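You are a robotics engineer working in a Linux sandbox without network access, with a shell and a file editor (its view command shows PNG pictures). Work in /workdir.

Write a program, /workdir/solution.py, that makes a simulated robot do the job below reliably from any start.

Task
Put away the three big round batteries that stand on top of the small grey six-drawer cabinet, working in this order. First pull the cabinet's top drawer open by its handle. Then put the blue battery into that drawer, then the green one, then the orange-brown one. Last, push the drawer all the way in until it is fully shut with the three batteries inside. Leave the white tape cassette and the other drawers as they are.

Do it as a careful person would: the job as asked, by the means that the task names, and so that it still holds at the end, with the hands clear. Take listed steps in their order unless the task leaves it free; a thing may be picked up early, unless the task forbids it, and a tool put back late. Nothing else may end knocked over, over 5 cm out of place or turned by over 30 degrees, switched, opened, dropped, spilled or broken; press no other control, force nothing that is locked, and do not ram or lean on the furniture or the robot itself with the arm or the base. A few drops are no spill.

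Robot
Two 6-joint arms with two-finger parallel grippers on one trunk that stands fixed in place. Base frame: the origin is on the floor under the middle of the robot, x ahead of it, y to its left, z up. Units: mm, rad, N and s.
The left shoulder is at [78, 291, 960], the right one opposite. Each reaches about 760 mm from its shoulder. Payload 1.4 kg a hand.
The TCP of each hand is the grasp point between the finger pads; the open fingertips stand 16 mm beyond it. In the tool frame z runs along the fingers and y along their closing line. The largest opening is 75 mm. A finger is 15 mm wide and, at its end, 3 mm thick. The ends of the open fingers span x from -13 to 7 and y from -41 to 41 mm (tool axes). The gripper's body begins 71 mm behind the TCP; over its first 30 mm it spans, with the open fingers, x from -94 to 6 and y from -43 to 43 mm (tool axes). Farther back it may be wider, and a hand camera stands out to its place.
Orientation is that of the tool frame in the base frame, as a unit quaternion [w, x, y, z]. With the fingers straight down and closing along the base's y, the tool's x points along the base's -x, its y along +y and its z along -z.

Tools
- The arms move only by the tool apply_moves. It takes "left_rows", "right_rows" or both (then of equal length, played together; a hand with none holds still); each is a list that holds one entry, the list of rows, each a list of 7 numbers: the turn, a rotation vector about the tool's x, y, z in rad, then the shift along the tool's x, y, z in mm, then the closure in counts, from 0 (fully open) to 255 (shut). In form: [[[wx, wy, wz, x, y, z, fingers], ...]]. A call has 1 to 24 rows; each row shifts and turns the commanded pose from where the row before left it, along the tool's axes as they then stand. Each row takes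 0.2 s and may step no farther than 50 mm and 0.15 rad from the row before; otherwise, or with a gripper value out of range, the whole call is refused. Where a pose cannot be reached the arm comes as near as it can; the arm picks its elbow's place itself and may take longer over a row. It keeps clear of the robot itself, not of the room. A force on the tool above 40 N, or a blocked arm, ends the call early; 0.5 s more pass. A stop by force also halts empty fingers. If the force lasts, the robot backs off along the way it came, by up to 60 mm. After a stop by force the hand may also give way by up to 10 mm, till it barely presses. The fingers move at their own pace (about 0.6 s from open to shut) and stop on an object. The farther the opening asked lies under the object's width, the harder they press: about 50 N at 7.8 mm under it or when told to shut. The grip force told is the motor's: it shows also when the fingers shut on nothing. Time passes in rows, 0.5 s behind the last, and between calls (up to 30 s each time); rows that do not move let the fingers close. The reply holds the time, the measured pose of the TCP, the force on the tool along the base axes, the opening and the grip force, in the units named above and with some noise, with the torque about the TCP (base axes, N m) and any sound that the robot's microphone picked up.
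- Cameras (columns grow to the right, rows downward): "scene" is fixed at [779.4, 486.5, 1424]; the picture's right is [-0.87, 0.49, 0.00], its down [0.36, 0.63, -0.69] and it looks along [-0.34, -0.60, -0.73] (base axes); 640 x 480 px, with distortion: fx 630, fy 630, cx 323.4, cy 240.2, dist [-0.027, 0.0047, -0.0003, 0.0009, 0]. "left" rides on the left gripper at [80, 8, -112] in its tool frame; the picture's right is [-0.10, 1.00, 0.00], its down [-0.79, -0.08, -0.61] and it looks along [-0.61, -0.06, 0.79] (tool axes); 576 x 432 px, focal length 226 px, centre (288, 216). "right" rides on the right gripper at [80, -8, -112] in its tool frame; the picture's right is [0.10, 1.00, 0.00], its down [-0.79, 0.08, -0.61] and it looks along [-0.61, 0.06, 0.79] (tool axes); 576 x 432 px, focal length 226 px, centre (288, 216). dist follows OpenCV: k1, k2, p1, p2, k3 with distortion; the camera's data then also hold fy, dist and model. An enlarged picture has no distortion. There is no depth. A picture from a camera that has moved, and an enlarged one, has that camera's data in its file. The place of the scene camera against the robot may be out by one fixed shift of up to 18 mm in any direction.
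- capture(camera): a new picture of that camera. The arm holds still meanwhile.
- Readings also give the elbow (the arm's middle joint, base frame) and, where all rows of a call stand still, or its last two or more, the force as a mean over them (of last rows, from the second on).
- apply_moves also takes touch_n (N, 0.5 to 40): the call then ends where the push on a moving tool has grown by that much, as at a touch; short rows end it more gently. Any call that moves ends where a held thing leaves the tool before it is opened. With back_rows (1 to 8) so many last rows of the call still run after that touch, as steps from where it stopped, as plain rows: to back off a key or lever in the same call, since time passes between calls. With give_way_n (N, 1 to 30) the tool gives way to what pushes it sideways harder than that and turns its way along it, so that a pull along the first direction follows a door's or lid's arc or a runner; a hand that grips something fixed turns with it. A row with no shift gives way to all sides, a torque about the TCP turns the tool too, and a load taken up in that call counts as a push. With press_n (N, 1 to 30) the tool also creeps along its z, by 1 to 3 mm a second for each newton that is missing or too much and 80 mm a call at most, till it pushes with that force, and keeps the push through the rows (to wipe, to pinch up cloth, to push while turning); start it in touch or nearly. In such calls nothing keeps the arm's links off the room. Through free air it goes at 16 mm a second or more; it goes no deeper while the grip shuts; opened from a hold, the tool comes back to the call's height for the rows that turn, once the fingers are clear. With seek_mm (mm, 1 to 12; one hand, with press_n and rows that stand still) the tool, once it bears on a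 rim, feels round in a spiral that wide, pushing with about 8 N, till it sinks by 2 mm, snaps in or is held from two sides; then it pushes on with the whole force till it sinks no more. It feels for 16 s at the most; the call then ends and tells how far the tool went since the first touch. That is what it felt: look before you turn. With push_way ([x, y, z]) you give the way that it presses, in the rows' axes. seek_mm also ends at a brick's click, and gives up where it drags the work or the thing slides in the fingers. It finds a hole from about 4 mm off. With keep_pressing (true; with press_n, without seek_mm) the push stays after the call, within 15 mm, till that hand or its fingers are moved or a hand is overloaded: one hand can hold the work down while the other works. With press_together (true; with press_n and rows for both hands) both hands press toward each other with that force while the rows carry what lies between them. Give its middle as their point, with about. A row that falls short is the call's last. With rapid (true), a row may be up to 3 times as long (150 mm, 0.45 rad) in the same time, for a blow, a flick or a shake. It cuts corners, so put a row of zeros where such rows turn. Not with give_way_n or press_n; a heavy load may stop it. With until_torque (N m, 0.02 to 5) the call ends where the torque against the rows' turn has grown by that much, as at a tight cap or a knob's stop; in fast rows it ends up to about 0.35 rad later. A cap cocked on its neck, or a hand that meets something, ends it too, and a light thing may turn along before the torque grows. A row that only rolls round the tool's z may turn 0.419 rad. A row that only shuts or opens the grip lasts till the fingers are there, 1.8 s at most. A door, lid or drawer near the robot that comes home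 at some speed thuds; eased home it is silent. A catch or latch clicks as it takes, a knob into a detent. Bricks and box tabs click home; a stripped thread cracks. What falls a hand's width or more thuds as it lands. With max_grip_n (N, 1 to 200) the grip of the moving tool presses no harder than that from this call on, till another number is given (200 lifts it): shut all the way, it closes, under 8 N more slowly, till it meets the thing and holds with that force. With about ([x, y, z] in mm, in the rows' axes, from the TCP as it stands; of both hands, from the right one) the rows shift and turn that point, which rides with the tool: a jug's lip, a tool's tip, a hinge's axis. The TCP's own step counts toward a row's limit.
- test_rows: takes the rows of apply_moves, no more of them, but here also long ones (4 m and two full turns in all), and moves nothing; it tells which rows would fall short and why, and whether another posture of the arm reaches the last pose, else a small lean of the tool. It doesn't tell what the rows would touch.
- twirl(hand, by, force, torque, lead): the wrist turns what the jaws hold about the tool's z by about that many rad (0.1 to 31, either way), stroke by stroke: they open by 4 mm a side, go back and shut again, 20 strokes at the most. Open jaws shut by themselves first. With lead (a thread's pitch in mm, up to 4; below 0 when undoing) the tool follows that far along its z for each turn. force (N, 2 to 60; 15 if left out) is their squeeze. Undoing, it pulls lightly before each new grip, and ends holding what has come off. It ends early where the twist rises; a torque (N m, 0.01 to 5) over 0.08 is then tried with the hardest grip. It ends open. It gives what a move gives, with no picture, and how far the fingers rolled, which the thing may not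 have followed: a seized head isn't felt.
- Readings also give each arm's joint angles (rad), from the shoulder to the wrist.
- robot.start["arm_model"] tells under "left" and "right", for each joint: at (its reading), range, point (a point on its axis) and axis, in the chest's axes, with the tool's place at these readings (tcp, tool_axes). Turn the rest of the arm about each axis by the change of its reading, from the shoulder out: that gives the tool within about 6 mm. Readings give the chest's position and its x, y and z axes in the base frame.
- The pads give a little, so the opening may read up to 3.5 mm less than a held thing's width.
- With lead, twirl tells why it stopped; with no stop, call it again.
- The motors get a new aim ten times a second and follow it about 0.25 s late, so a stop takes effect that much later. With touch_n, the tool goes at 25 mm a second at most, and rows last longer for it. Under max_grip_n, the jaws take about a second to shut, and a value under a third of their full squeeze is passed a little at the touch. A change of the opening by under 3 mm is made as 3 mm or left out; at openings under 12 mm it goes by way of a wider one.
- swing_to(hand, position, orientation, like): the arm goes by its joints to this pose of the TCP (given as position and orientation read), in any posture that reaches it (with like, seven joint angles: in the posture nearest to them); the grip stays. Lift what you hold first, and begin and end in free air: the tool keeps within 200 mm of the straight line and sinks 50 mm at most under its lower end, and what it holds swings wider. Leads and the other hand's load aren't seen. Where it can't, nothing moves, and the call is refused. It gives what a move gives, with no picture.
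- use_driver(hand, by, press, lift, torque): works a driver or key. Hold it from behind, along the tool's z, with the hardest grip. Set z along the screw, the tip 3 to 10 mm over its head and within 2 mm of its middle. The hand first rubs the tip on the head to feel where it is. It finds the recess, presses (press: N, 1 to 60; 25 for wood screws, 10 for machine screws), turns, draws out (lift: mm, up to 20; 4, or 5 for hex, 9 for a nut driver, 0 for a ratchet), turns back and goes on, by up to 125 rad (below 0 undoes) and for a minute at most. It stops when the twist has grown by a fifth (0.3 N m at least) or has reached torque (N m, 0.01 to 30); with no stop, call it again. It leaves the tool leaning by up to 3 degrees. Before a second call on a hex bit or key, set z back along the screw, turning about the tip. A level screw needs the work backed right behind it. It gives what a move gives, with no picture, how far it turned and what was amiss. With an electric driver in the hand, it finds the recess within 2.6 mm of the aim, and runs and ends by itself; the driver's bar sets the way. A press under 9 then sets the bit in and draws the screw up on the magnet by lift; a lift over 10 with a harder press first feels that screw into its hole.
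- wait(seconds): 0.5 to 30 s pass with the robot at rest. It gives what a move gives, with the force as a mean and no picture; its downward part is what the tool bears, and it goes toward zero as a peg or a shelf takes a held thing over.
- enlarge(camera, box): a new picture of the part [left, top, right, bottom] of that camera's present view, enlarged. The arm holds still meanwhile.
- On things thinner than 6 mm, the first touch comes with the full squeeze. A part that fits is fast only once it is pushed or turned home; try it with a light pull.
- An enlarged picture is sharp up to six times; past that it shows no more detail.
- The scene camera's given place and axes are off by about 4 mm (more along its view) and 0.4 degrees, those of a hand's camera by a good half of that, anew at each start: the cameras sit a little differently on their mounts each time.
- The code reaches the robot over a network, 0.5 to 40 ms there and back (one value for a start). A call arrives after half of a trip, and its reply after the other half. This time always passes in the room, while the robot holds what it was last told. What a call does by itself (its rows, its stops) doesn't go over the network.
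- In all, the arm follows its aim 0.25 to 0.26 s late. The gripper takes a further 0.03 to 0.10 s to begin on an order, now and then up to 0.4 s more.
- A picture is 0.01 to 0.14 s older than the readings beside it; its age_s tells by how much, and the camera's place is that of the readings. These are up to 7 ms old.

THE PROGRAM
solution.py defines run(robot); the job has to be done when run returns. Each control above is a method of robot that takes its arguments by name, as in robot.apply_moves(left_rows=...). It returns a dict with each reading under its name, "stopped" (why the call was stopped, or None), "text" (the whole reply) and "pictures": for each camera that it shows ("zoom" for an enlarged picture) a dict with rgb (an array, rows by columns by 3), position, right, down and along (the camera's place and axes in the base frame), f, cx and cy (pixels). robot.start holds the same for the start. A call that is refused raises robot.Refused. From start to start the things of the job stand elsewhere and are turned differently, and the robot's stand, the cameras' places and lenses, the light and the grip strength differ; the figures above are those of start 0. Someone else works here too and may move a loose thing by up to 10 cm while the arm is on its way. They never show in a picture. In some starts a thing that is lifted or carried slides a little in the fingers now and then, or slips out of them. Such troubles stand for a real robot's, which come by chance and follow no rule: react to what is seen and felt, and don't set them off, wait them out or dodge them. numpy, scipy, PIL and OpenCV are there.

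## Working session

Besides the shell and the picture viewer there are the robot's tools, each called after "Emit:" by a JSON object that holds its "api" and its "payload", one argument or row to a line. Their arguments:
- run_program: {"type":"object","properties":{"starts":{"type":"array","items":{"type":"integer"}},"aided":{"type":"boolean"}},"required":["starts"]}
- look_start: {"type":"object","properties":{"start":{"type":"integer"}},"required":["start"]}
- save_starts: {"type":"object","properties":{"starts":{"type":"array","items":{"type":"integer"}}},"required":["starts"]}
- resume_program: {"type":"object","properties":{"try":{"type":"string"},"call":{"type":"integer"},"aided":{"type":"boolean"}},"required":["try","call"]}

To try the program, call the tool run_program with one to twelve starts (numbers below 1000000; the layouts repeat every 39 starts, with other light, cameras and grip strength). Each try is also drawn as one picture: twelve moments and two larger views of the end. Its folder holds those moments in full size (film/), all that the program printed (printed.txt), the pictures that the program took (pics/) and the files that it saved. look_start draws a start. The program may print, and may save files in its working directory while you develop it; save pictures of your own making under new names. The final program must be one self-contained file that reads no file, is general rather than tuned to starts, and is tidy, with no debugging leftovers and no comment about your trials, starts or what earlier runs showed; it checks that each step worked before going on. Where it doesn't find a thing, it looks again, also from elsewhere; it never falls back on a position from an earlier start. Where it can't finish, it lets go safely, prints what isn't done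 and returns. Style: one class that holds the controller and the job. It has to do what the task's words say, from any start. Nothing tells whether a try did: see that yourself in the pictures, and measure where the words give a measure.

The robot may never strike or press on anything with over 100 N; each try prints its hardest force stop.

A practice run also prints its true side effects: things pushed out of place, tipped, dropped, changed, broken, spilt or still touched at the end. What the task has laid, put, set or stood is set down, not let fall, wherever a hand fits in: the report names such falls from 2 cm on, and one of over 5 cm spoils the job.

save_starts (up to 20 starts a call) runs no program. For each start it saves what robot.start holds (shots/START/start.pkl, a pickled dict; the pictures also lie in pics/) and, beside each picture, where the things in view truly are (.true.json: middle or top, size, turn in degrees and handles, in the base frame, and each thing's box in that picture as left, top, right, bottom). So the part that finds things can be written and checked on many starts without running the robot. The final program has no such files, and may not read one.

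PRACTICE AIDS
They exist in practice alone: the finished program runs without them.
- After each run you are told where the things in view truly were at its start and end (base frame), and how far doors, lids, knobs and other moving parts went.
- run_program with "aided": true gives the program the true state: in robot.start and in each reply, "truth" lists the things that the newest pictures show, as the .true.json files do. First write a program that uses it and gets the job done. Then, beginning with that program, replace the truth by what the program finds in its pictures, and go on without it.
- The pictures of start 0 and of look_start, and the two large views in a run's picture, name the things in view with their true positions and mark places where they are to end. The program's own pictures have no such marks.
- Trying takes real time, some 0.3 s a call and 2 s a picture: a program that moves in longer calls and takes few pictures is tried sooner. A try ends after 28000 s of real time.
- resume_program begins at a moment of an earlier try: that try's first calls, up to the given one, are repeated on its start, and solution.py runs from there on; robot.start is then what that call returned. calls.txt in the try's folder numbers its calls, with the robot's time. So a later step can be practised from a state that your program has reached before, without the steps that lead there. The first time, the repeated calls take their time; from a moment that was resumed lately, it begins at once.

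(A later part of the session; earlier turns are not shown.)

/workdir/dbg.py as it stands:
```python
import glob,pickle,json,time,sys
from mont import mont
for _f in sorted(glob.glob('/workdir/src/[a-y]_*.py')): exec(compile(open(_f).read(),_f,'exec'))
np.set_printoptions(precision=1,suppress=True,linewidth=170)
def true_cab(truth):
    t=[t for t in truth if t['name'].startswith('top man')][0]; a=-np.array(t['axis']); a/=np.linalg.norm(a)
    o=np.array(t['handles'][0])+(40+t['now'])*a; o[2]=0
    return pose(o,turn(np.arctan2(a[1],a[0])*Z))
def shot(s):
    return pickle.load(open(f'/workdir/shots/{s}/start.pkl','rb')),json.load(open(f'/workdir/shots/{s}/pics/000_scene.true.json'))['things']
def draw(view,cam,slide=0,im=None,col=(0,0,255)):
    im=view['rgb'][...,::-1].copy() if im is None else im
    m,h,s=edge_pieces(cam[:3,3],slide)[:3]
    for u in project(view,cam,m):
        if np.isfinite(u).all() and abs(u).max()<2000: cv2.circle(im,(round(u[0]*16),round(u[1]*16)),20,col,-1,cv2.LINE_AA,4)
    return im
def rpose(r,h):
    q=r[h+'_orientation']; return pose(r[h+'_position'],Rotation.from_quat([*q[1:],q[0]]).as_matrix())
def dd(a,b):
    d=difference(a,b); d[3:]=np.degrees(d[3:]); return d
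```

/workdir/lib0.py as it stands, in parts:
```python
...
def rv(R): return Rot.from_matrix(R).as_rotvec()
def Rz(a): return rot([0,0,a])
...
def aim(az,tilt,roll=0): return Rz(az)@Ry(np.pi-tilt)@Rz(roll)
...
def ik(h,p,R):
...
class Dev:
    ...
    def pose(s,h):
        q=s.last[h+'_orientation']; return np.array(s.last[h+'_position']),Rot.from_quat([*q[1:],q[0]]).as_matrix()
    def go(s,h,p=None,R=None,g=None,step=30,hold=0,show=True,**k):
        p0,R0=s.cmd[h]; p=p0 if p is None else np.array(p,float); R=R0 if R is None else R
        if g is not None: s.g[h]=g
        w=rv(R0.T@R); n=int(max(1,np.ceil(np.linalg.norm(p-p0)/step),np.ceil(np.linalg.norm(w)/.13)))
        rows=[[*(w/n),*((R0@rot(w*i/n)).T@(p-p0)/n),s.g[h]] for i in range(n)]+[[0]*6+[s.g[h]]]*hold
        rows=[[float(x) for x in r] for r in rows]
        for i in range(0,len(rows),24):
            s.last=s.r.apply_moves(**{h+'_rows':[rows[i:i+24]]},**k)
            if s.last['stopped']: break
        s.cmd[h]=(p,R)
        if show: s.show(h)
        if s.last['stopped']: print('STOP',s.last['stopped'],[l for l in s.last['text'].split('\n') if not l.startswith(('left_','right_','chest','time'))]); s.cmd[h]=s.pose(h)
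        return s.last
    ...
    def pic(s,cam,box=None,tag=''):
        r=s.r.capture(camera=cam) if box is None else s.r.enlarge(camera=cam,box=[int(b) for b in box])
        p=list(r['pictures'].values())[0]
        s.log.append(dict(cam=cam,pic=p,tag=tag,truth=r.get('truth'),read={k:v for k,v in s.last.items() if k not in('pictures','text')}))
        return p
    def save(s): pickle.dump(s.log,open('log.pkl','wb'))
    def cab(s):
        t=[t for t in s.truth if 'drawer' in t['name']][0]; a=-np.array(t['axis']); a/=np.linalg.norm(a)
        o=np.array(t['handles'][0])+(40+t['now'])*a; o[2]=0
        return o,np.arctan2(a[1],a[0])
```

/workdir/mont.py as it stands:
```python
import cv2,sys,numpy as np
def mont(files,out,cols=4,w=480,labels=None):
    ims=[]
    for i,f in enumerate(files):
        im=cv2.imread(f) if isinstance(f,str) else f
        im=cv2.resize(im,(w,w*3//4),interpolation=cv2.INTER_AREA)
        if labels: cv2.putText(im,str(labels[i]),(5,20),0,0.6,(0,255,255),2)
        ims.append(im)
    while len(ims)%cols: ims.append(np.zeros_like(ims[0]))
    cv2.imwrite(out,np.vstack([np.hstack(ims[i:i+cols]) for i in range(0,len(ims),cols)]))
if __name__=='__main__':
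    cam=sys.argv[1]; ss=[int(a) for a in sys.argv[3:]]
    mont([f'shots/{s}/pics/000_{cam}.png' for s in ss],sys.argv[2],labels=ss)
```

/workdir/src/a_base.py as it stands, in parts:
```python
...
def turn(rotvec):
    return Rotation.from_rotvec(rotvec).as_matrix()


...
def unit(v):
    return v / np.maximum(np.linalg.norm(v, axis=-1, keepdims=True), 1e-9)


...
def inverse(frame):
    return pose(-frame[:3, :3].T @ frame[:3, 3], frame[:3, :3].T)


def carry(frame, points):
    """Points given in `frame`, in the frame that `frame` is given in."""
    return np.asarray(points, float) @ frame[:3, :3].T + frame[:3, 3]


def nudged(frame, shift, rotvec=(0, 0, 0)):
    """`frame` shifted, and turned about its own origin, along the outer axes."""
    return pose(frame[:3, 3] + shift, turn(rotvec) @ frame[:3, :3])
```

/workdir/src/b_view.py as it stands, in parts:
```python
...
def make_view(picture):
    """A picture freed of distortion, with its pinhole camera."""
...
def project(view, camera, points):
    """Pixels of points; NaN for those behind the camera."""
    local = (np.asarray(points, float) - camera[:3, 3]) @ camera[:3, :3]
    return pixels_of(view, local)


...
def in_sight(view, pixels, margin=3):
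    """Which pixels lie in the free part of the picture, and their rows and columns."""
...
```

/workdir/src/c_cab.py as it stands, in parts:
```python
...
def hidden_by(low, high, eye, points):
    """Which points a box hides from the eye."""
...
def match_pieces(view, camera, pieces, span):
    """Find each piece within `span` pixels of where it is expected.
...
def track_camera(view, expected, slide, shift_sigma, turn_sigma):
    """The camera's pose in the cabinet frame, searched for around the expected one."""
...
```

View /workdir/v/m1.jpg

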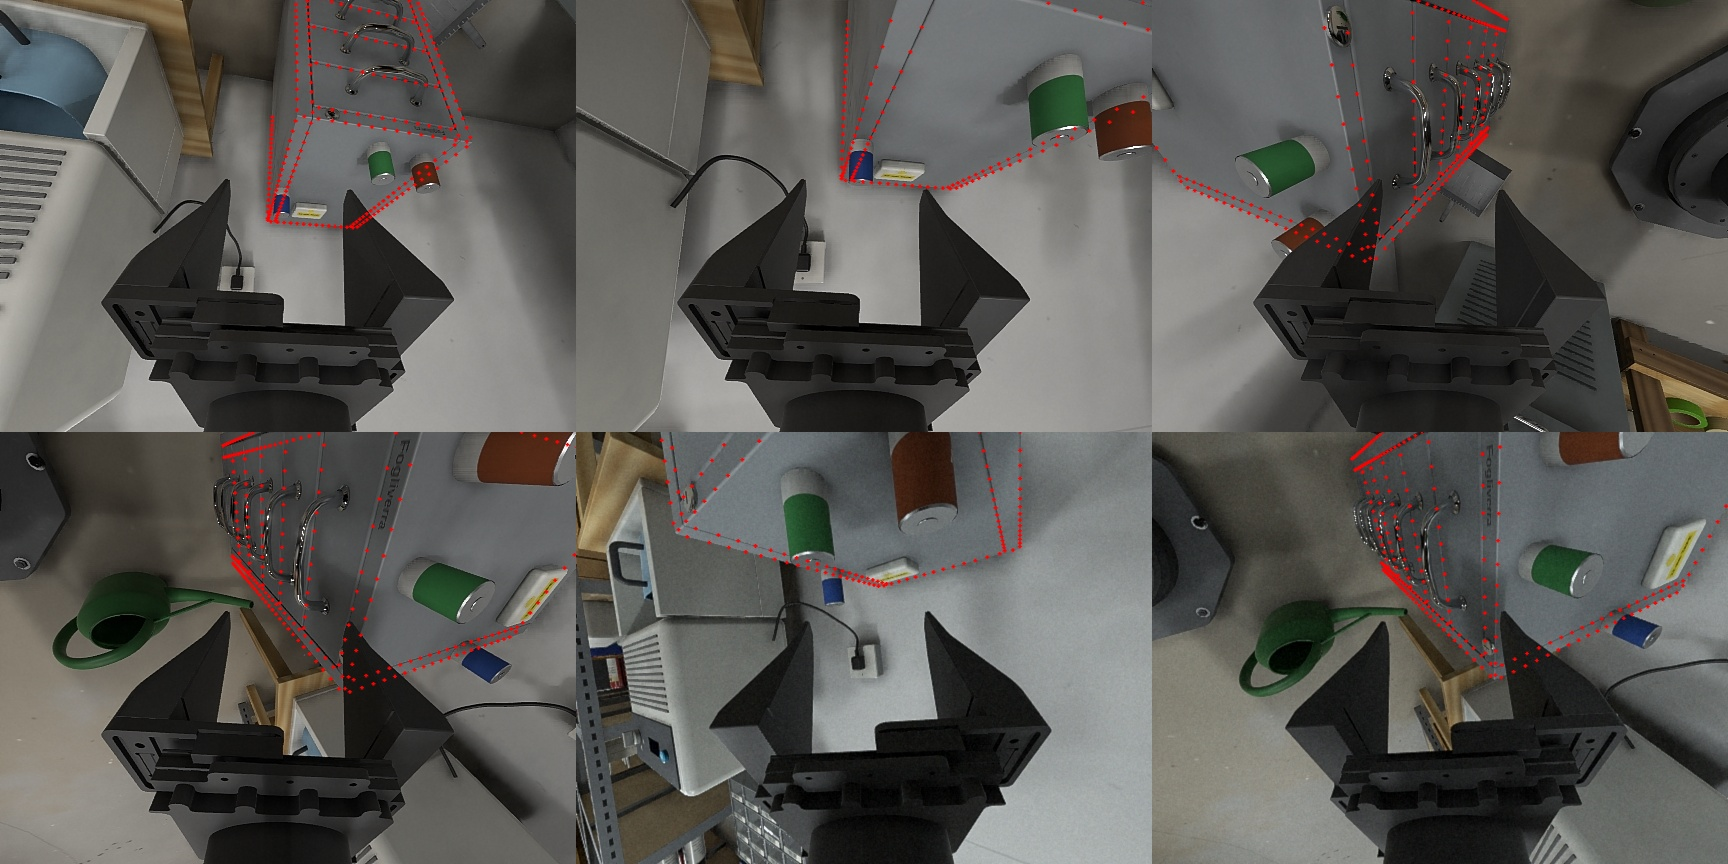

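```bash
cd /workdir
cat > lib1.py <<'E'
def locate(d,h,C,tag='',ss=6,st=.03,slide=0):
    v=make_view(d.pic(h,tag=tag)); m=np.ones((432,576),np.uint8); cv2.fillPoly(m,[np.array([(205,175),(371,175),(490,295),(490,432),(86,432),(86,295)])],0); v['free']=m>0
    T=pose(*d.pose(h)); E=d.E.get(h,np.eye(4)); M=inverse(T)@v['camera']
    r=track_camera(v,inverse(C)@T@E@M,slide,ss,st)
    d.E[h]=inverse(T)@C@r[0]@inverse(M)
    print('loc',d.E[h][:3,3],np.degrees(rv(d.E[h][:3,:3])),round(r[1]),round(r[2],2),'tcp',(r[0]@inverse(M))[:3,3])
def goc(d,h,C,p,R,**k):
    T=C@pose(p,R)@inverse(d.E.get(h,np.eye(4))); return d.go(h,T[:3,3],T[:3,:3],**k)
def A(*a): return aim(*np.radians(a))
def zoom(d,X,w,tag=''):
    v=make_view(d.r.start['pictures']['scene']) if 'scene' in d.r.start['pictures'] else make_view(d.pic('scene')); u=project(v,v['camera'],X); hh=w*3/4
    u=np.clip(u,[w/2,hh/2],[640-w/2,480-hh/2])
    d.pic('scene',[u[0]-w/2,u[1]-hh/2,u[0]+w/2,u[1]+hh/2],tag)
E
cat > e2.py <<'E'
def run(robot):
  d=Dev(robot); d.E={}; o,yaw=d.cab(); h='right'; C=pose(o,Rz(yaw))
  try:
    d.go('left',[300,300,950])
    cam=robot.start['pictures']['scene']['position']; p=np.array([480.,-230,880]); r=unit(p-cam); z=unit(np.cross(r,Z))
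    for R in (np.array([r,np.cross(z,r),z]).T,np.array([np.cross(-r,z),-r,z]).T):
        d.go(h,p+60*z,R); zoom(d,p-40*z,300,'grip')
    goc(d,h,C,[-150,0,800],A(0,25,0)); locate(d,h,C,st=.05)
    goc(d,h,C,[-130,0,690],A(0,35,-90),g=115); locate(d,h,C,ss=4,st=.012)
    goc(d,h,C,[-69,0,593],A(0,35,-90)); locate(d,h,C,ss=3,st=.01)
    goc(d,h,C,[-39,0,549],A(0,35,-90),step=10); locate(d,h,C,ss=3,st=.01); zoom(d,o+[0,0,590],200)
    d.go(h,g=255,hold=2); locate(d,h,C,ss=3,st=.01); zoom(d,o+[0,0,590],200)
    for i in range(4): d.go(h,d.cmd[h][0]-C[:3,0]*10,step=5)
    for i in range(5):
        d.go(h,d.cmd[h][0]-C[:3,0]*45,step=10); d.pic(h)
    d.go(h,g=115,hold=2); zoom(d,o+[-100,0,590],350)
    d.go(h,d.cmd[h][0]-d.cmd[h][1][:,2]*80); d.pic(h)
    for p,a in [([-250,0,800],(0,20,0)),([-100,0,800],(0,20,0)),([-50,-50,740],(20,40,0)),([50,-50,740],(20,45,0))]:
        goc(d,h,C,p,A(*a)); d.pic(h)
    d.go(h,[300,-300,950],aim(0,0)); zoom(d,o+[-100,0,590],350)
    h='left'
    for p,a in [([-200,100,800],(-40,30,0)),([-60,50,740],(-30,40,0))]:
        goc(d,h,C,p,A(*a)); d.pic(h)
  finally: d.save()
E
cat lib0.py src/[a-c]_*.py lib1.py e2.py > solution.py
```

```text
(no output)
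```

Emit:
{"api": "run_program", "payload": {
  "starts": [1],
  "aided": true
}}

```text
start 1: the program ran to its end; ended at 47 s after 49 calls; force stops 0; side effects: none; picture: runs/005_start1/film.png
truly, at the start (base frame, mm): top manuals cabinet drawer middle [698.0, -70.0, 537.0], slid to 0.0 (shut 0.0, open 315.0); d cell middle [789.0, -197.0, 650.0], turned 92.0 degrees; d cell middle [621.0, -68.0, 650.0], turned 101.0 degrees; d cell middle [632.0, 19.0, 650.0], turned 133.0 degrees; dehumidifier power button middle [612.0, -515.0, 920.0], slid to -0.0 (shut 0.0, open 4.0)
truly, at the end (base frame, mm): top manuals cabinet drawer middle [698.0, -70.0, 537.0], slid to 0.0 (shut 0.0, open 315.0); d cell middle [789.0, -197.0, 650.0], turned 92.0 degrees; d cell middle [621.0, -68.0, 650.0], turned 101.0 degrees; d cell middle [632.0, 19.0, 650.0], turned 133.0 degrees; dehumidifier power button middle [612.0, -515.0, 920.0], slid to -0.0 (shut 0.0, open 4.0); second manuals cabinet drawer middle [698.0, -70.0, 441.0], slid to 0.0 (shut 0.0, open 315.0); new label tape cassette middle [860.0, -117.0, 630.0], turned 90.0 degrees; humidity dial middle [605.0, -720.0, 912.0], turned to 70.0 degrees (shut 0.0, open 140.0); third manuals cabinet drawer middle [698.0, -70.0, 345.0], slid to 0.0 (shut 0.0, open 315.0); dehumidifier cord middle [881.0, -350.0, 684.0]
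truly, parts that move: top manuals cabinet drawer slides from 0 (shut) to 315 (open) mm: 0 at the start, 0 to 0 on the way, 0 at the end; dehumidifier power button slides from 0 (shut) to 4 (open) mm: -0 at the start, -0 to -0 on the way, -0 at the end; furnace burner door turns from 0 (shut) to 100 (open) degrees: 0 at the start, 0 to 0 on the way, 0 at the end; second manuals cabinet drawer slides from 0 (shut) to 315 (open) mm: 0 at the start, 0 to 0 on the way, 0 at the end; third manuals cabinet drawer slides from 0 (shut) to 315 (open) mm: 0 at the start, 0 to 0 on the way, 0 at the end; humidity dial turns from 0 (shut) to 140 (open) degrees: 70 at the start, 70 to 70 on the way, 70 at the end
  35.6   -3.32] F [0.5, 0.0, 2.0] w 0.0 31.6 d 466.8 280.9 
loc [-3.29 -2.67 -3.9 ] [-0.7  -1.31  3.01] 20 0.96 tcp [-270.43 -362.88  633.8 ]
22.5 r cmd [530.89 -70.64 545.94] err [-232.59 -365.56   90.06] [-57.37  36.2   -3.14] F [0.8, -0.3, -1.4] w 0.0 31.4 d 459.8 275.4 
23.4 r cmd [520.89 -70.64 545.94] err [-232.69 -362.56   92.46] [-57.5   36.53  -2.9 ] F [0.6, -0.4, -3.5] w 0.0 31.3 d 453.0 268.8 
24.4 r cmd [510.89 -70.64 545.94] err [-231.39 -359.96   96.66] [-57.5   36.53  -2.9 ] F [-0.4, -0.8, -2.3] w 0.0 31.3 d 446.2 261.5 
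25.3 r cmd [500.89 -70.64 545.94] err [-229.69 -357.46  102.46] [-57.59  36.77  -2.93] F [0.9, -0.1, -3.9] w 0.0 32.2 d 439.6 254.4 
27.0 r cmd [455.89 -70.64 545.94] err [-219.59 -342.76  126.46] [-58.55  36.22  -3.21] F [-0.7, -2.9, -4.4] w 0.0 31.8 d 411.2 228.1 
28.6 r cmd [410.89 -70.64 545.94] err [-209.49 -328.46  146.66] [-58.25  36.    -3.13] F [1.4, -0.2, -2.4] w 0.0 31.7 d 385.7 207.8 
29.3 r cmd [365.89 -70.64 545.94] err [-164.39 -328.46  146.66] [-58.25  36.    -3.13] F [0.0, -0.5, -2.8] w 0.0 31.5 d 363.8 207.8 
30.1 r cmd [320.89 -70.64 545.94] err [-119.49 -328.46  146.66] [-58.34  36.08  -3.23] F [0.4, -1.3, -3.5] w 0.0 32.2 d 346.0 208.5 
30.8 r cmd [275.89 -70.64 545.94] err [ -74.49 -328.46  146.76] [-58.34  36.08  -3.23] F [1.4, -1.4, -2.6] w 0.0 32.1 d 333.3 208.5 
32.2 r cmd [275.89 -70.64 545.94] err [ -75.19 -328.56  146.96] [-58.36  35.99  -3.42] F [0.2, 1.3, -2.9] w 41.2 0.0 d 333.3 208.4 
33.0 r cmd [229.03 -69.88 610.77] err [ -28.73 -328.32   83.13] [-58.54  36.05  -3.2 ] F [-0.4, -1.4, -2.4] w 41.2 0.1 d 290.0 208.5 
36.3 r cmd [328.02 -67.55 795.18] err [  51.28 -218.75  -77.68] [-58.14  35.67  -2.99] F [-0.9, 0.6, 0.9] w 41.2 0.0 d 321.5 474.4 
37.3 r cmd [478.02 -67.55 795.18] err [ -68.52 -231.55  -97.48] [-56.9   35.25  -3.92] F [-10.0, -4.1, 4.9] w 41.2 0.2 d 437.0 498.5 
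38.6 r cmd [ 528.96 -117.77  734.79] err [ -99.86 -274.73  -48.59] [-58.41  36.35  -3.46] F [2.4, 1.2, -3.6] w 41.2 0.1 d 367.4 398.3 
40.0 r cmd [ 629.39 -117.62  734.8 ] err [-111.99 -304.98  -84.9 ] [-58.03  35.43  -3.62] F [-6.0, -1.3, 4.5] w 41.2 0.0 d 443.9 460.3 
42.1 r cmd [ 300. -300.  950.] err [ 154.9  -43.1 -129.4] [-49.41  20.65  16.95] F [-2.3, -1.2, -0.7] w 41.2 0.1 d 350.4 490.8 
44.9 l cmd [380.  30. 800.] err [-2.8  2.3  2. ] [-0.36  0.43  0.28] F [-3.7, 4.4, 2.0] w 75.0 0.0 d 324.3 321.6 
46.6 l cmd [520. -20. 740.] err [-2.7 -2.   4.7] [-0.18 -0.35 -0.64] F [-6.9, 5.4, 2.6] w 75.0 0.0 d 420.0 417.4
```

```bash
cd /workdir; head -4 runs/005_start1/printed.txt; python3 - <<'E'
import pickle
from mont import mont
L=pickle.load(open('runs/005_start1/log.pkl','rb'))
for l in L[:2]: print({k:v for k,v in l['read'].items() if not k.startswith(('left','truth','chest'))})
mont([L[i]['pic']['rgb'][...,::-1] for i in (0,1)],'v/m1.jpg',cols=2,w=640)
E
```

```text
2.2 l cmd [300. 300. 950.] err [ 2.3  0.5 -0.2] [ 0.46 -0.12  0.23] F [2.9, -0.5, 0.5] w 75.0 0.1 d 349.5 350.8 
6.1 r cmd [ 529.93 -263.27  880.  ] err [-3.33  1.07  3.8 ] [-0.25  2.52  1.56] F [0.3, -0.9, 0.4] w 75.0 0.1 d 239.0 231.7 
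7.3 r cmd [ 529.93 -263.27  880.  ] err [-1.43  2.97  6.3 ] [-64.18  44.16   2.72] F [0.1, 0.4, 1.3] w 75.0 0.0 d 268.4 231.6 
12.2 r cmd [430. -70. 800.] err [ -82.3 -138.   -18.3] [-57.64  35.44  -3.82] F [-3.7, -4.2, 3.4] w 75.0 0.1 d 371.8 455.7 
{'stopped': None, 'time': 6.1, 'right_position': [526.6, -262.2, 883.8], 'right_orientation': [0.682, 0.493, 0.524, 0.134], 'right_ft_force': [0.3, -0.9, 0.4], 'right_torque': [-0.04, 0.07, 0.05], 'right_width': 75.0, 'right_finger_force': 0.1, 'right_joint angles': [0.3, 0.689, 0.0, 2.452, -1.518, 2.431, 0.988], 'right_elbow': [240.1, -244.0, 1164.1], 'right hand out of reach, approached as far as the arm can': 'row 17 (row 17: joint 4 at its end (1 is at the shoulder); short by 4.0 mm and 0.035 rad)', "right joints allow a turn about the tool's z of": [0.0, -2.967]}
{'stopped': None, 'time': 7.3, 'right_position': [528.5, -260.3, 886.3], 'right_orientation': [0.659, 0.555, 0.462, 0.212], 'right_ft_force': [0.1, 0.4, 1.3], 'right_torque': [-0.02, 0.0, 0.03], 'right_width': 75.0, 'right_finger_force': 0.0, 'right_joint angles': [0.297, 0.707, 0.0, 2.452, -1.524, 2.431, 1.239], 'right_elbow': [243.2, -243.9, 1160.9], 'right hand out of reach, approached as far as the arm can': 'row 3 (row 3: joint 4 at its end (1 is at the shoulder); short by 2.0 mm and 0.122 rad)', "right joints allow a turn about the tool's z of": [0.0, -3.316]}
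```

View /workdir/v/m1.jpg

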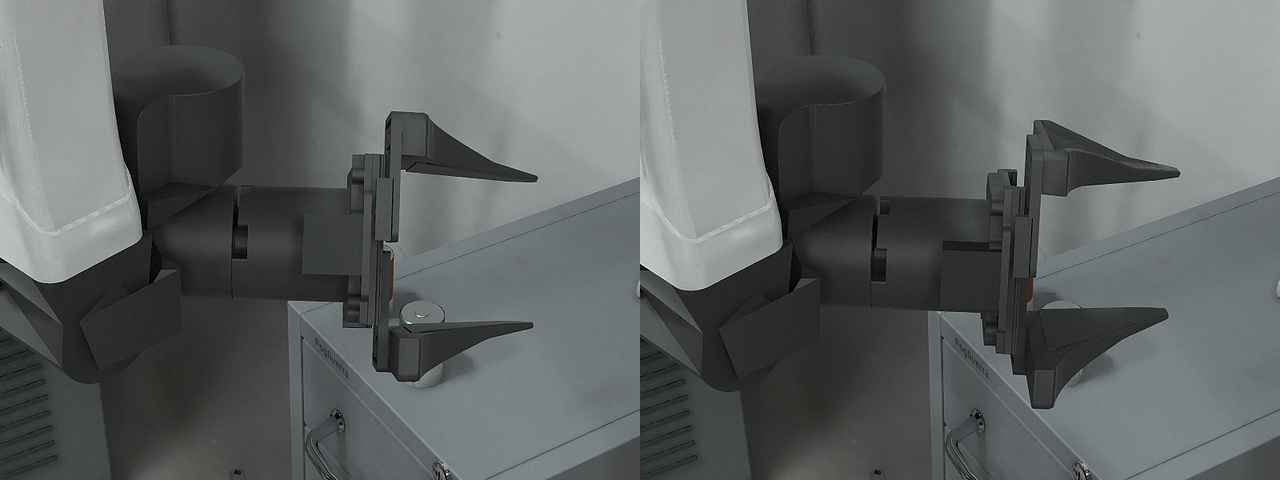

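```bash
cd /workdir
python3 - <<'E'
s=open('lib0.py').read()
s=s.replace("            if s.last['stopped']: break","            if 'out of reach' in s.last['text']: s.last['stopped']='short'\n            if s.last['stopped']: break")
s+='''
def margin(h,p,R):
    q,d=ik(h,p,R); lo=np.array([-2.58,-1.536,-1,.24,-1.536,.035,-2.059]); hi=np.array([3,2.059,1,3.05,1.536,3.1,2.059])
    return min((q-lo).min(),(hi-q).min())
'''
open('lib0.py','w').write(s)
s=open('e2.py').read()
a=s.index("    cam=robot"); b=s.index("    goc(d,h,C,[-150,0,800]")
s=s[:a]+'''    cam=robot.start['pictures']['scene']['position']; p=np.array([480.,-130,850]); r=unit(p-cam); z=unit(unit(np.cross(r,Z))+unit(np.cross(r,np.cross(r,Z))))
    R=np.array([np.cross(r,z),r,z]).T; print(margin(h,p,R),R)
    d.go(h,p,R); zoom(d,p-70*z,400,'grip')
'''+s[b:]
open('e2.py','w').write(s)
E
cat lib0.py src/[a-c]_*.py lib1.py e2.py > solution.py
```

```text
(no output)
```

Emit:
{"api": "run_program", "payload": {
  "starts": [1],
  "aided": true
}}

```text
start 1: the program ran to its end; ended at 44 s after 47 calls; force stops 0; side effects: none; picture: runs/006_start1/film.png
truly, at the start (base frame, mm): top manuals cabinet drawer middle [698.0, -70.0, 537.0], slid to 0.0 (shut 0.0, open 315.0); d cell middle [789.0, -197.0, 650.0], turned 92.0 degrees; d cell middle [621.0, -68.0, 650.0], turned 101.0 degrees; d cell middle [632.0, 19.0, 650.0], turned 133.0 degrees; dehumidifier power button middle [612.0, -515.0, 920.0], slid to -0.0 (shut 0.0, open 4.0)
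truly, at the end (base frame, mm): top manuals cabinet drawer middle [485.0, -70.0, 537.0], slid to 213.0 (shut 0.0, open 315.0); d cell middle [789.0, -197.0, 650.0], turned 92.0 degrees; top manuals cabinet drawer inside top [558.0, -70.0, 516.0], turned -90.0 degrees; d cell middle [621.0, -68.0, 650.0], turned 101.0 degrees; d cell middle [632.0, 19.0, 650.0], turned 133.0 degrees; second manuals cabinet drawer middle [698.0, -70.0, 441.0], slid to 0.0 (shut 0.0, open 315.0); new label tape cassette middle [860.0, -117.0, 630.0], turned 90.0 degrees; dehumidifier power button middle [612.0, -515.0, 920.0], slid to -0.0 (shut 0.0, open 4.0); third manuals cabinet drawer middle [698.0, -70.0, 345.0], slid to 0.0 (shut 0.0, open 315.0)
truly, parts that move: top manuals cabinet drawer slides from 0 (shut) to 315 (open) mm: 0 at the start, 0 to 213 on the way, 213 at the end; dehumidifier power button slides from 0 (shut) to 4 (open) mm: -0 at the start, -0 to -0 on the way, -0 at the end; furnace burner door turns from 0 (shut) to 100 (open) degrees: 0 at the start, 0 to 0 on the way, 0 at the end; furnace service switch turns from 0 (shut) to 50 (open) degrees: 50 at the start, 50 to 50 on the way, 50 at the end; second manuals cabinet drawer slides from 0 (shut) to 315 (open) mm: 0 at the start, 0 to 0 on the way, 0 at the end; third manuals cabinet drawer slides from 0 (shut) to 315 (open) mm: 0 at the start, 0 to 0 on the way, 0 at the end; fourth manuals cabinet drawer slides from 0 (shut) to 315 (open) mm: 0 at the start, 0 to 0 on the way, 0 at the end; fifth manuals cabinet drawer slides from 0 (shut) to 315 (open) mm: 0 at the start, 0 to 0 on the way, 0 at the end
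 [521.14 -70.33 555.34] err [14.76  5.33  4.16] [ 2.18 -2.79  0.36] F [10.2, 4.7, -4.3] w 12.0 54.7 d 444.7 447.6 
18.7 r cmd [511.14 -70.33 555.34] err [21.26  5.73  4.26] [ 3.07 -3.64  0.82] F [12.9, 4.2, -5.8] w 12.0 54.6 d 437.8 442.0 
19.6 r cmd [501.14 -70.33 555.34] err [13.66  5.13  3.76] [ 2.31 -2.76  0.48] F [4.4, 1.3, -0.3] w 12.0 55.5 d 431.1 432.8 
21.1 r cmd [456.14 -70.33 555.34] err [9.66 5.03 3.66] [ 1.8  -1.82  0.14] F [5.1, 2.5, 0.2] w 12.0 54.5 d 402.4 403.7 
22.7 r cmd [411.14 -70.33 555.34] err [10.16  4.83  3.86] [ 1.57 -1.6   0.06] F [1.8, 1.0, -0.1] w 12.0 55.2 d 376.7 378.4 
24.2 r cmd [366.14 -70.33 555.34] err [7.56 5.03 4.06] [ 1.59 -1.42 -0.02] F [2.3, -0.1, -0.7] w 12.0 55.2 d 354.5 354.5 
25.8 r cmd [321.14 -70.33 555.34] err [7.16 5.13 3.96] [ 1.46 -1.4  -0.14] F [2.8, -1.0, 0.1] w 12.0 55.2 d 336.5 336.6 
26.5 r cmd [276.14 -70.33 555.34] err [46.36  5.23  3.86] [ 1.36 -1.5  -0.09] F [2.3, -0.8, 0.5] w 12.0 54.8 d 323.6 334.8 
STOP short ["right hand out of reach, approached as far as the arm can: row 1 (row 1: the arm would meet the robot's body; short by 3.0 mm and 0.0 rad)", "right joints allow a turn about the tool's z of: [2.793, 0.0]"]
27.9 r cmd [322.5 -65.1 559.2] err [-4.  -3.6 -1.1] [-1.14  0.75  0.04] F [1.2, -0.2, -0.9] w 40.9 0.0 d 334.8 334.5 
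28.6 r cmd [273.04 -67.45 622.04] err [ 45.46  -1.35 -63.94] [-1.17  0.92  0.12] F [0.5, 0.3, -0.9] w 40.9 0.1 d 284.5 334.4 
STOP short ["right hand out of reach, approached as far as the arm can: row 1 (row 1: the arm would meet the robot's body; short by 26.0 mm and 0.0 rad)", "right joints allow a turn about the tool's z of: [2.793, 0.0]"]
31.8 r cmd [329.8  -73.61 805.83] err [-3.6  -3.09 -7.23] [-1.21  1.15  0.48] F [-0.9, 0.7, -3.5] w 40.9 0.0 d 318.6 318.8 
33.4 r cmd [479.8  -73.61 805.83] err [-0.5  -0.49 -0.03] [-0.12  0.12 -0.24] F [-7.0, -4.7, 1.0] w 40.9 0.0 d 432.9 433.0 
34.7 r cmd [ 529.18 -124.14  745.41] err [4.72 1.54 5.09] [ 0.14 -0.48 -0.57] F [0.2, 0.5, 2.6] w 40.9 0.0 d 358.8 362.0 
36.1 r cmd [ 628.75 -124.3   745.2 ] err [-0.05  0.1   0.5 ] [ 0.03 -0.1  -0.53] F [-8.2, -2.9, 2.0] w 40.9 0.1 d 434.9 434.5 
39.6 r cmd [ 300. -300.  950.] err [ 1.4  2.6 -3. ] [-0.23  1.15 -0.  ] F [3.5, 1.8, -0.3] w 40.9 0.1 d 350.4 352.6 
42.4 l cmd [380.  30. 800.] err [-1.5  3.9  1.6] [-0.27  0.43  0.45] F [-1.8, 2.6, 0.6] w 75.0 0.1 d 324.3 321.7 
44.1 l cmd [520. -20. 740.] err [-2.5 -1.   4.9] [-0.38 -0.15 -0.59] F [-7.4, 5.1, 3.3] w 75.0 0.1 d 420.0 417.2
```

```bash
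cd /workdir; head -16 runs/006_start1/printed.txt; python3 - <<'E'
import pickle
from mont import mont
L=pickle.load(open('runs/006_start1/log.pkl','rb'))
print([(i,l['cam'][0]) for i,l in enumerate(L)])
print([t for t in L[-1]['truth'] if 'inside' in t['name'] or 'cass' in t['name']])
print(L[14]['read']['right_joint angles'],L[14]['read']['right_elbow'])
I=[0,7,14,16,17,20]
mont([L[i]['pic']['rgb'][...,::-1] for i in I],'v/m1.jpg',cols=3,w=640,labels=I)
E
```

```text
2.2 l cmd [300. 300. 950.] err [ 2.2  0.1 -0.5] [ 0.46 -0.12  0.23] F [2.5, -0.6, 0.2] w 75.0 0.1 d 349.5 350.5 
0.36489671842482196 [[-0.8   0.41  0.43]
 [ 0.01  0.74 -0.68]
 [-0.6  -0.54 -0.6 ]]
4.3 r cmd [ 480. -130.  850.] err [-0.8 -1.4  3.2] [ 0.32  0.18 -0.08] F [-6.6, -8.7, 0.4] w 75.0 0.1 d 470.4 469.5 
6.1 r cmd [430. -70. 800.] err [-1.  -0.2 -3.8] [-0.51  0.29 -0.35] F [6.2, 5.3, -2.0] w 75.0 0.0 d 371.8 372.6 
loc [-0.65 -3.93  1.81] [-0.01  2.11  2.28] 88 0.93 tcp [-149.68   -4.15  794.86]
9.9 r cmd [445.78 -70.87 689.23] err [2.82 0.17 5.47] [ 0.6  -0.3  -0.63] F [-3.0, -2.2, 3.7] w 40.9 0.0 d 344.4 344.6 
loc [-1.4   2.45  5.04] [-1.52  0.9   2.74] 69 0.82 tcp [-130.55    0.83  689.2 ]
11.7 r cmd [510.04 -71.36 598.52] err [0.26 1.46 5.88] [ 0.27 -0.39 -0.39] F [-5.0, -2.3, 4.4] w 40.9 0.1 d 417.1 415.4 
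loc [-0.44  3.88  5.01] [-1.7   0.63  2.55] 52 0.68 tcp [-69.81   0.47 598.06]
13.8 r cmd [541.14 -70.33 555.34] err [1.86 2.13 6.26] [ 0.26 -0.6  -0.2 ] F [-5.0, -3.6, 4.1] w 40.9 0.0 d 458.6 457.3 
loc [0.78 3.71 5.82] [-1.55  0.65  2.82] 35 0.53 tcp [-36.39   0.96 554.73]
15.5 r cmd [541.14 -70.33 555.34] err [-1.34  1.93  3.36] [ 0.37  0.35 -0.34] F [-4.8, -1.5, 4.1] w 12.0 55.4 d 458.6 457.6 
loc [1.66 3.85 5.43] [-1.69  0.41  2.72] 38 0.57 tcp [-40.02  -0.13 552.06]
16.8 r cmd [531.14 -70.33 555.34] err [7.36 3.73 3.76] [ 1.15 -1.25 -0.25] F [4.9, 2.9, -0.8] w 12.0 54.9 d 451.6 453.6 
[(0, 's'), (1, 'r'), (2, 'r'), (3, 'r'), (4, 'r'), (5, 's'), (6, 'r'), (7, 's'), (8, 'r'), (9, 'r'), (10, 'r'), (11, 'r'), (12, 'r'), (13, 's'), (14, 'r'), (15, 'r'), (16, 'r'), (17, 'r'), (18, 'r'), (19, 's'), (20, 'l'), (21, 'l')]
[{'name': 'top manuals cabinet drawer inside', 'top': [558.0, -70.0, 516.0], 'size': [200.0, 342.0], 'yaw': -90.0}, {'name': 'new label tape cassette', 'centre': [860.0, -117.0, 630.0], 'size': [80.0, 60.0, 20.0], 'yaw': 90.0, 'tilt': 0, 'foot_top_z': [620.0, 640.0]}]
[1.052, 1.379, 0.0, 1.97, -0.583, 2.117, -0.672] [198.1, -58.0, 1010.0]
```

View /workdir/v/m1.jpg

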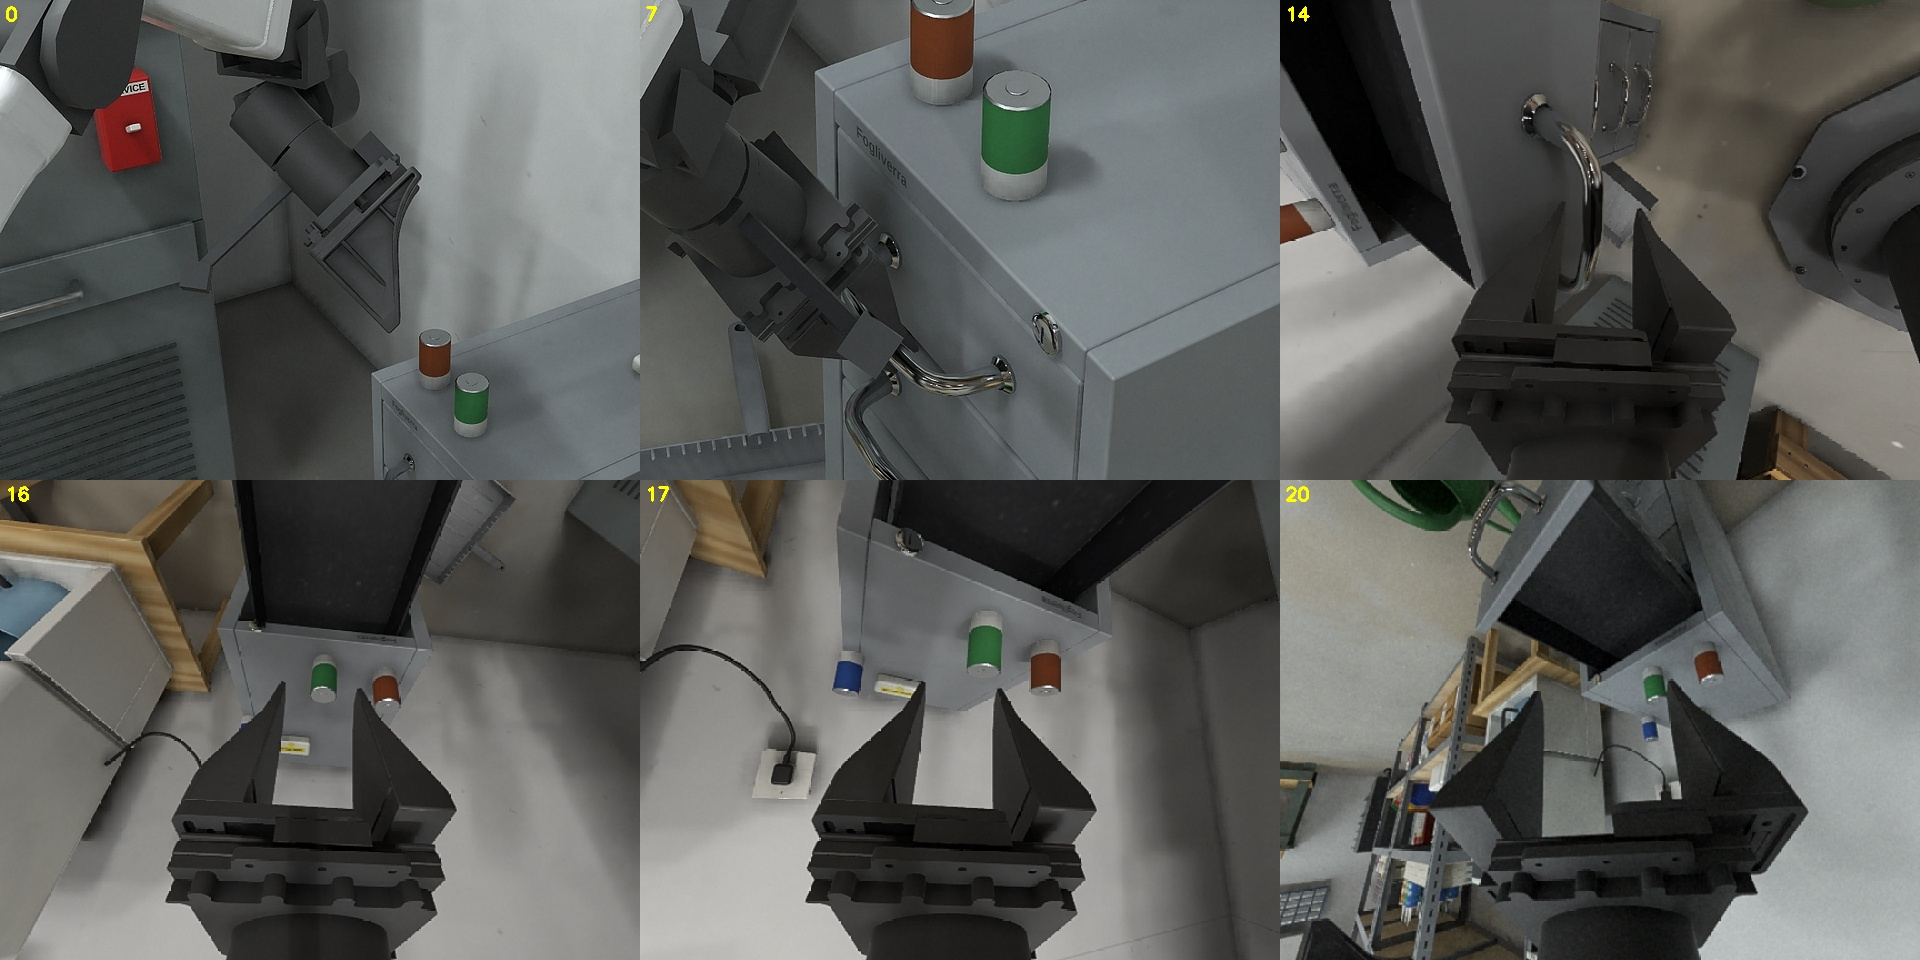

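```bash
cd /workdir
cat > t3.py <<'E'
from dbg import *
import dbg
C=true_cab(shot(1)[1])
P=dict(W=140,Wf=140,D=400,St=118,Sf=118,z0=599,z1=504,pw=116,pt=598,pb=505,th=18,bw=103,bt=575,fx=0)
def ce(s):
    p=P
    e=[((0,-140,TOP),(0,140,TOP),False),((p['D'],-140,TOP),(p['D'],140,TOP),False)]
    for k in (-1,1):
        e+=[((0,k*p['W'],TOP),(400,k*p['W'],TOP),False),((0,k*p['St'],TOP),(400,k*p['St'],TOP),True),((0,k*p['Wf'],20),(0,k*p['Wf'],TOP),False),((0,k*p['Sf'],20),(0,k*p['Sf'],500 if s else 600),True),((400,k*140,200),(400,k*140,TOP),False)]
        if s: e+=[((-s,k*p['pw'],505),(-s,k*p['pw'],598),False),((20-s,k*p['bw'],p['bt']),(0,k*p['bw'],p['bt']),False)]
    for r in range(1 if s else 0,5): e.append(((0,-118,p['z1']-96*r),(0,118,p['z1']-96*r),True))
    if not s: e.append(((0,-118,p['z0']),(0,118,p['z0']),True))
    else:
        for x,z in((-s,p['pt']),(-s+p['th'],p['pt']),(-s,p['pb'])): e.append(((x,-116,z),(x,116,z),False))
    return e
def allp(s):
    M,H,S=[],[],[]
    for a,b,se in ce(s):
        a,b=np.array(a,float),np.array(b,float); n=round(np.linalg.norm(b-a)/20)
        M+=[a+(b-a)*(i+.5)/n for i in range(n)]; H+=[(b-a)/2/n]*n; S+=[se]*n
    return np.array(M),np.array(H),np.array(S)
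def vis(eye,s):
    m=allp(s)[0]; hid=hidden_by((2,-138,0),(398,138,618),eye,m)
    if s: hid|=hidden_by((-s+2,-113,508),(-s+15,113,595),eye,m)|hidden_by((-s+15,-99,510),(0,99,565),eye,m)
    return ~hid
V=[]
for run,idx in (('004',dict.fromkeys([0,1,6,7,8,10,11,14,15,16,18,19,21,22,23],0)),('006',{1:0,2:0,15:213,16:213,17:213,19:213,20:213,21:213,13:213,5:0})):
    L=pickle.load(open(f'runs/{run}_start1/log.pkl','rb'))
    for i,s in idx.items():
        v=make_view(L[i]['pic'])
        if L[i]['cam']!='scene':
            m=np.ones((432,576),np.uint8); cv2.fillPoly(m,[np.array([(205,175),(371,175),(490,295),(490,432),(86,432),(86,295)])],0); v['free']=m>0
        e=inverse(C)@v['camera']; V.append([v,track_camera(v,e,0,12,.04 if L[i]['cam']!='scene' else .007)[0],s,e])
info=np.diag(np.repeat([15,.06],3)**-2.)
for span in (6,4,3,2,2):
    Ms=[]
    for v,c,s,e in V:
        k=np.flatnonzero(vis(c[:3,3],s)); i,f,n,w=match_pieces(v,c,[a[k] for a in allp(s)],span); Ms.append((k[i],f,n,w))
    p0=np.array(list(P.values()),float)
    def res(x):
        P.update(zip(P,x)); r=[(x[:len(P)]-p0)*.1]; A={s:allp(s)[0] for s in (0,213)}
        for j,((v,c,s,e),(i,f,n,w)) in enumerate(zip(V,Ms)):
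            d=x[len(P)+6*j:][:6]; r.append(((project(v,nudged(c,d[:3],d[3:]/300),A[s][i])-f)*n).sum(1)*np.sqrt(w))
        return np.concatenate(r)
    x=least_squares(res,np.r_[p0,np.zeros(6*len(V))],loss='cauchy',f_scale=span/4,max_nfev=10).x; r=res(x)
    for j,a in enumerate(V): d=x[len(P)+6*j:][:6]; a[1]=nudged(a[1],d[:3],d[3:]/300)
print({k:round(float(v),1) for k,v in P.items()},np.median(abs(r)))
ims=[]
for v,c,s,e in V[-7:-1]:
    im=v['rgb'][...,::-1].copy()
    for u in project(v,c,allp(s)[0][vis(c[:3,3],s)]):
        if np.isfinite(u).all(): cv2.circle(im,(round(u[0]*16),round(u[1]*16)),20,(0,0,255),-1,cv2.LINE_AA,4)
    ims.append(im)
mont([ims[i] for i in (0,3,4)],'v/m1.jpg',cols=3,w=640)
E
python3 t3.py
```

```text
{'W': 141.1, 'Wf': 141.3, 'D': 402.2, 'St': 119.3, 'Sf': 118.0, 'z0': 600.5, 'z1': 504.1, 'pw': 119.1, 'pt': 593.1, 'pb': 502.2, 'th': 15.4, 'bw': 103.1, 'bt': 573.6, 'fx': -0.0} 0.12609947540343824
```

View /workdir/v/m1.jpg

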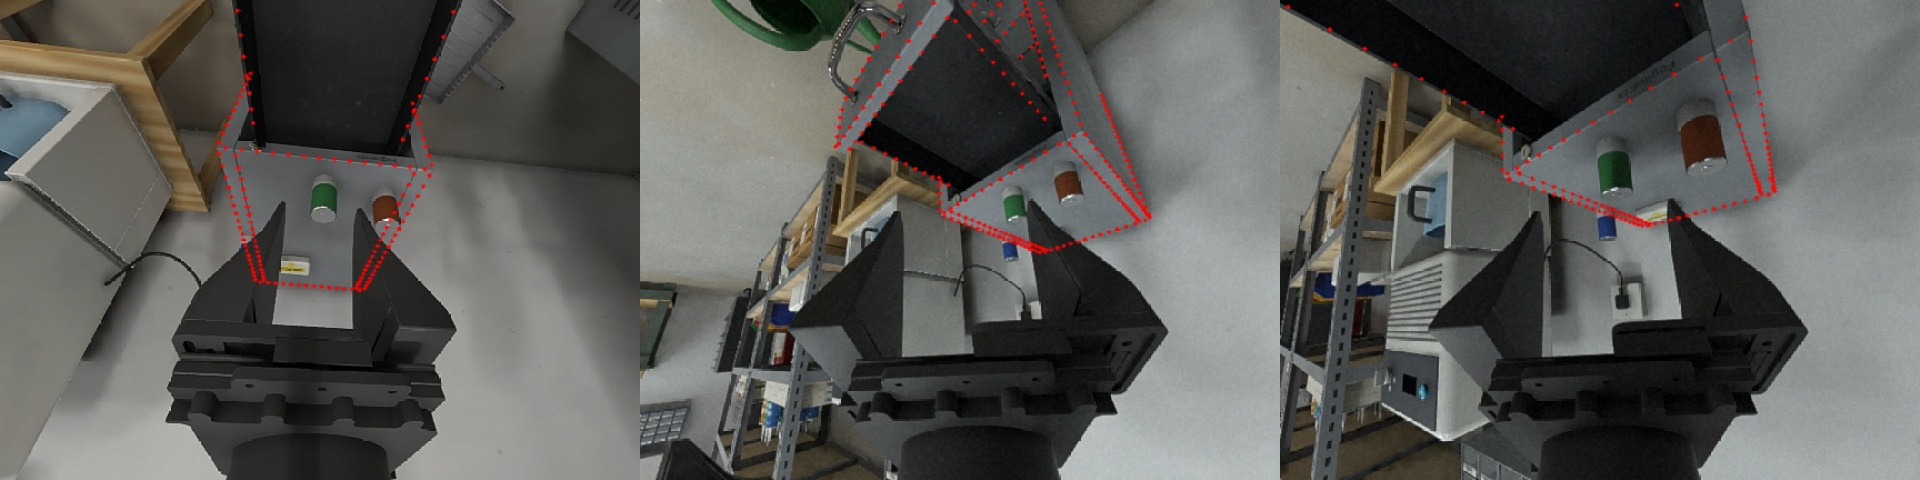

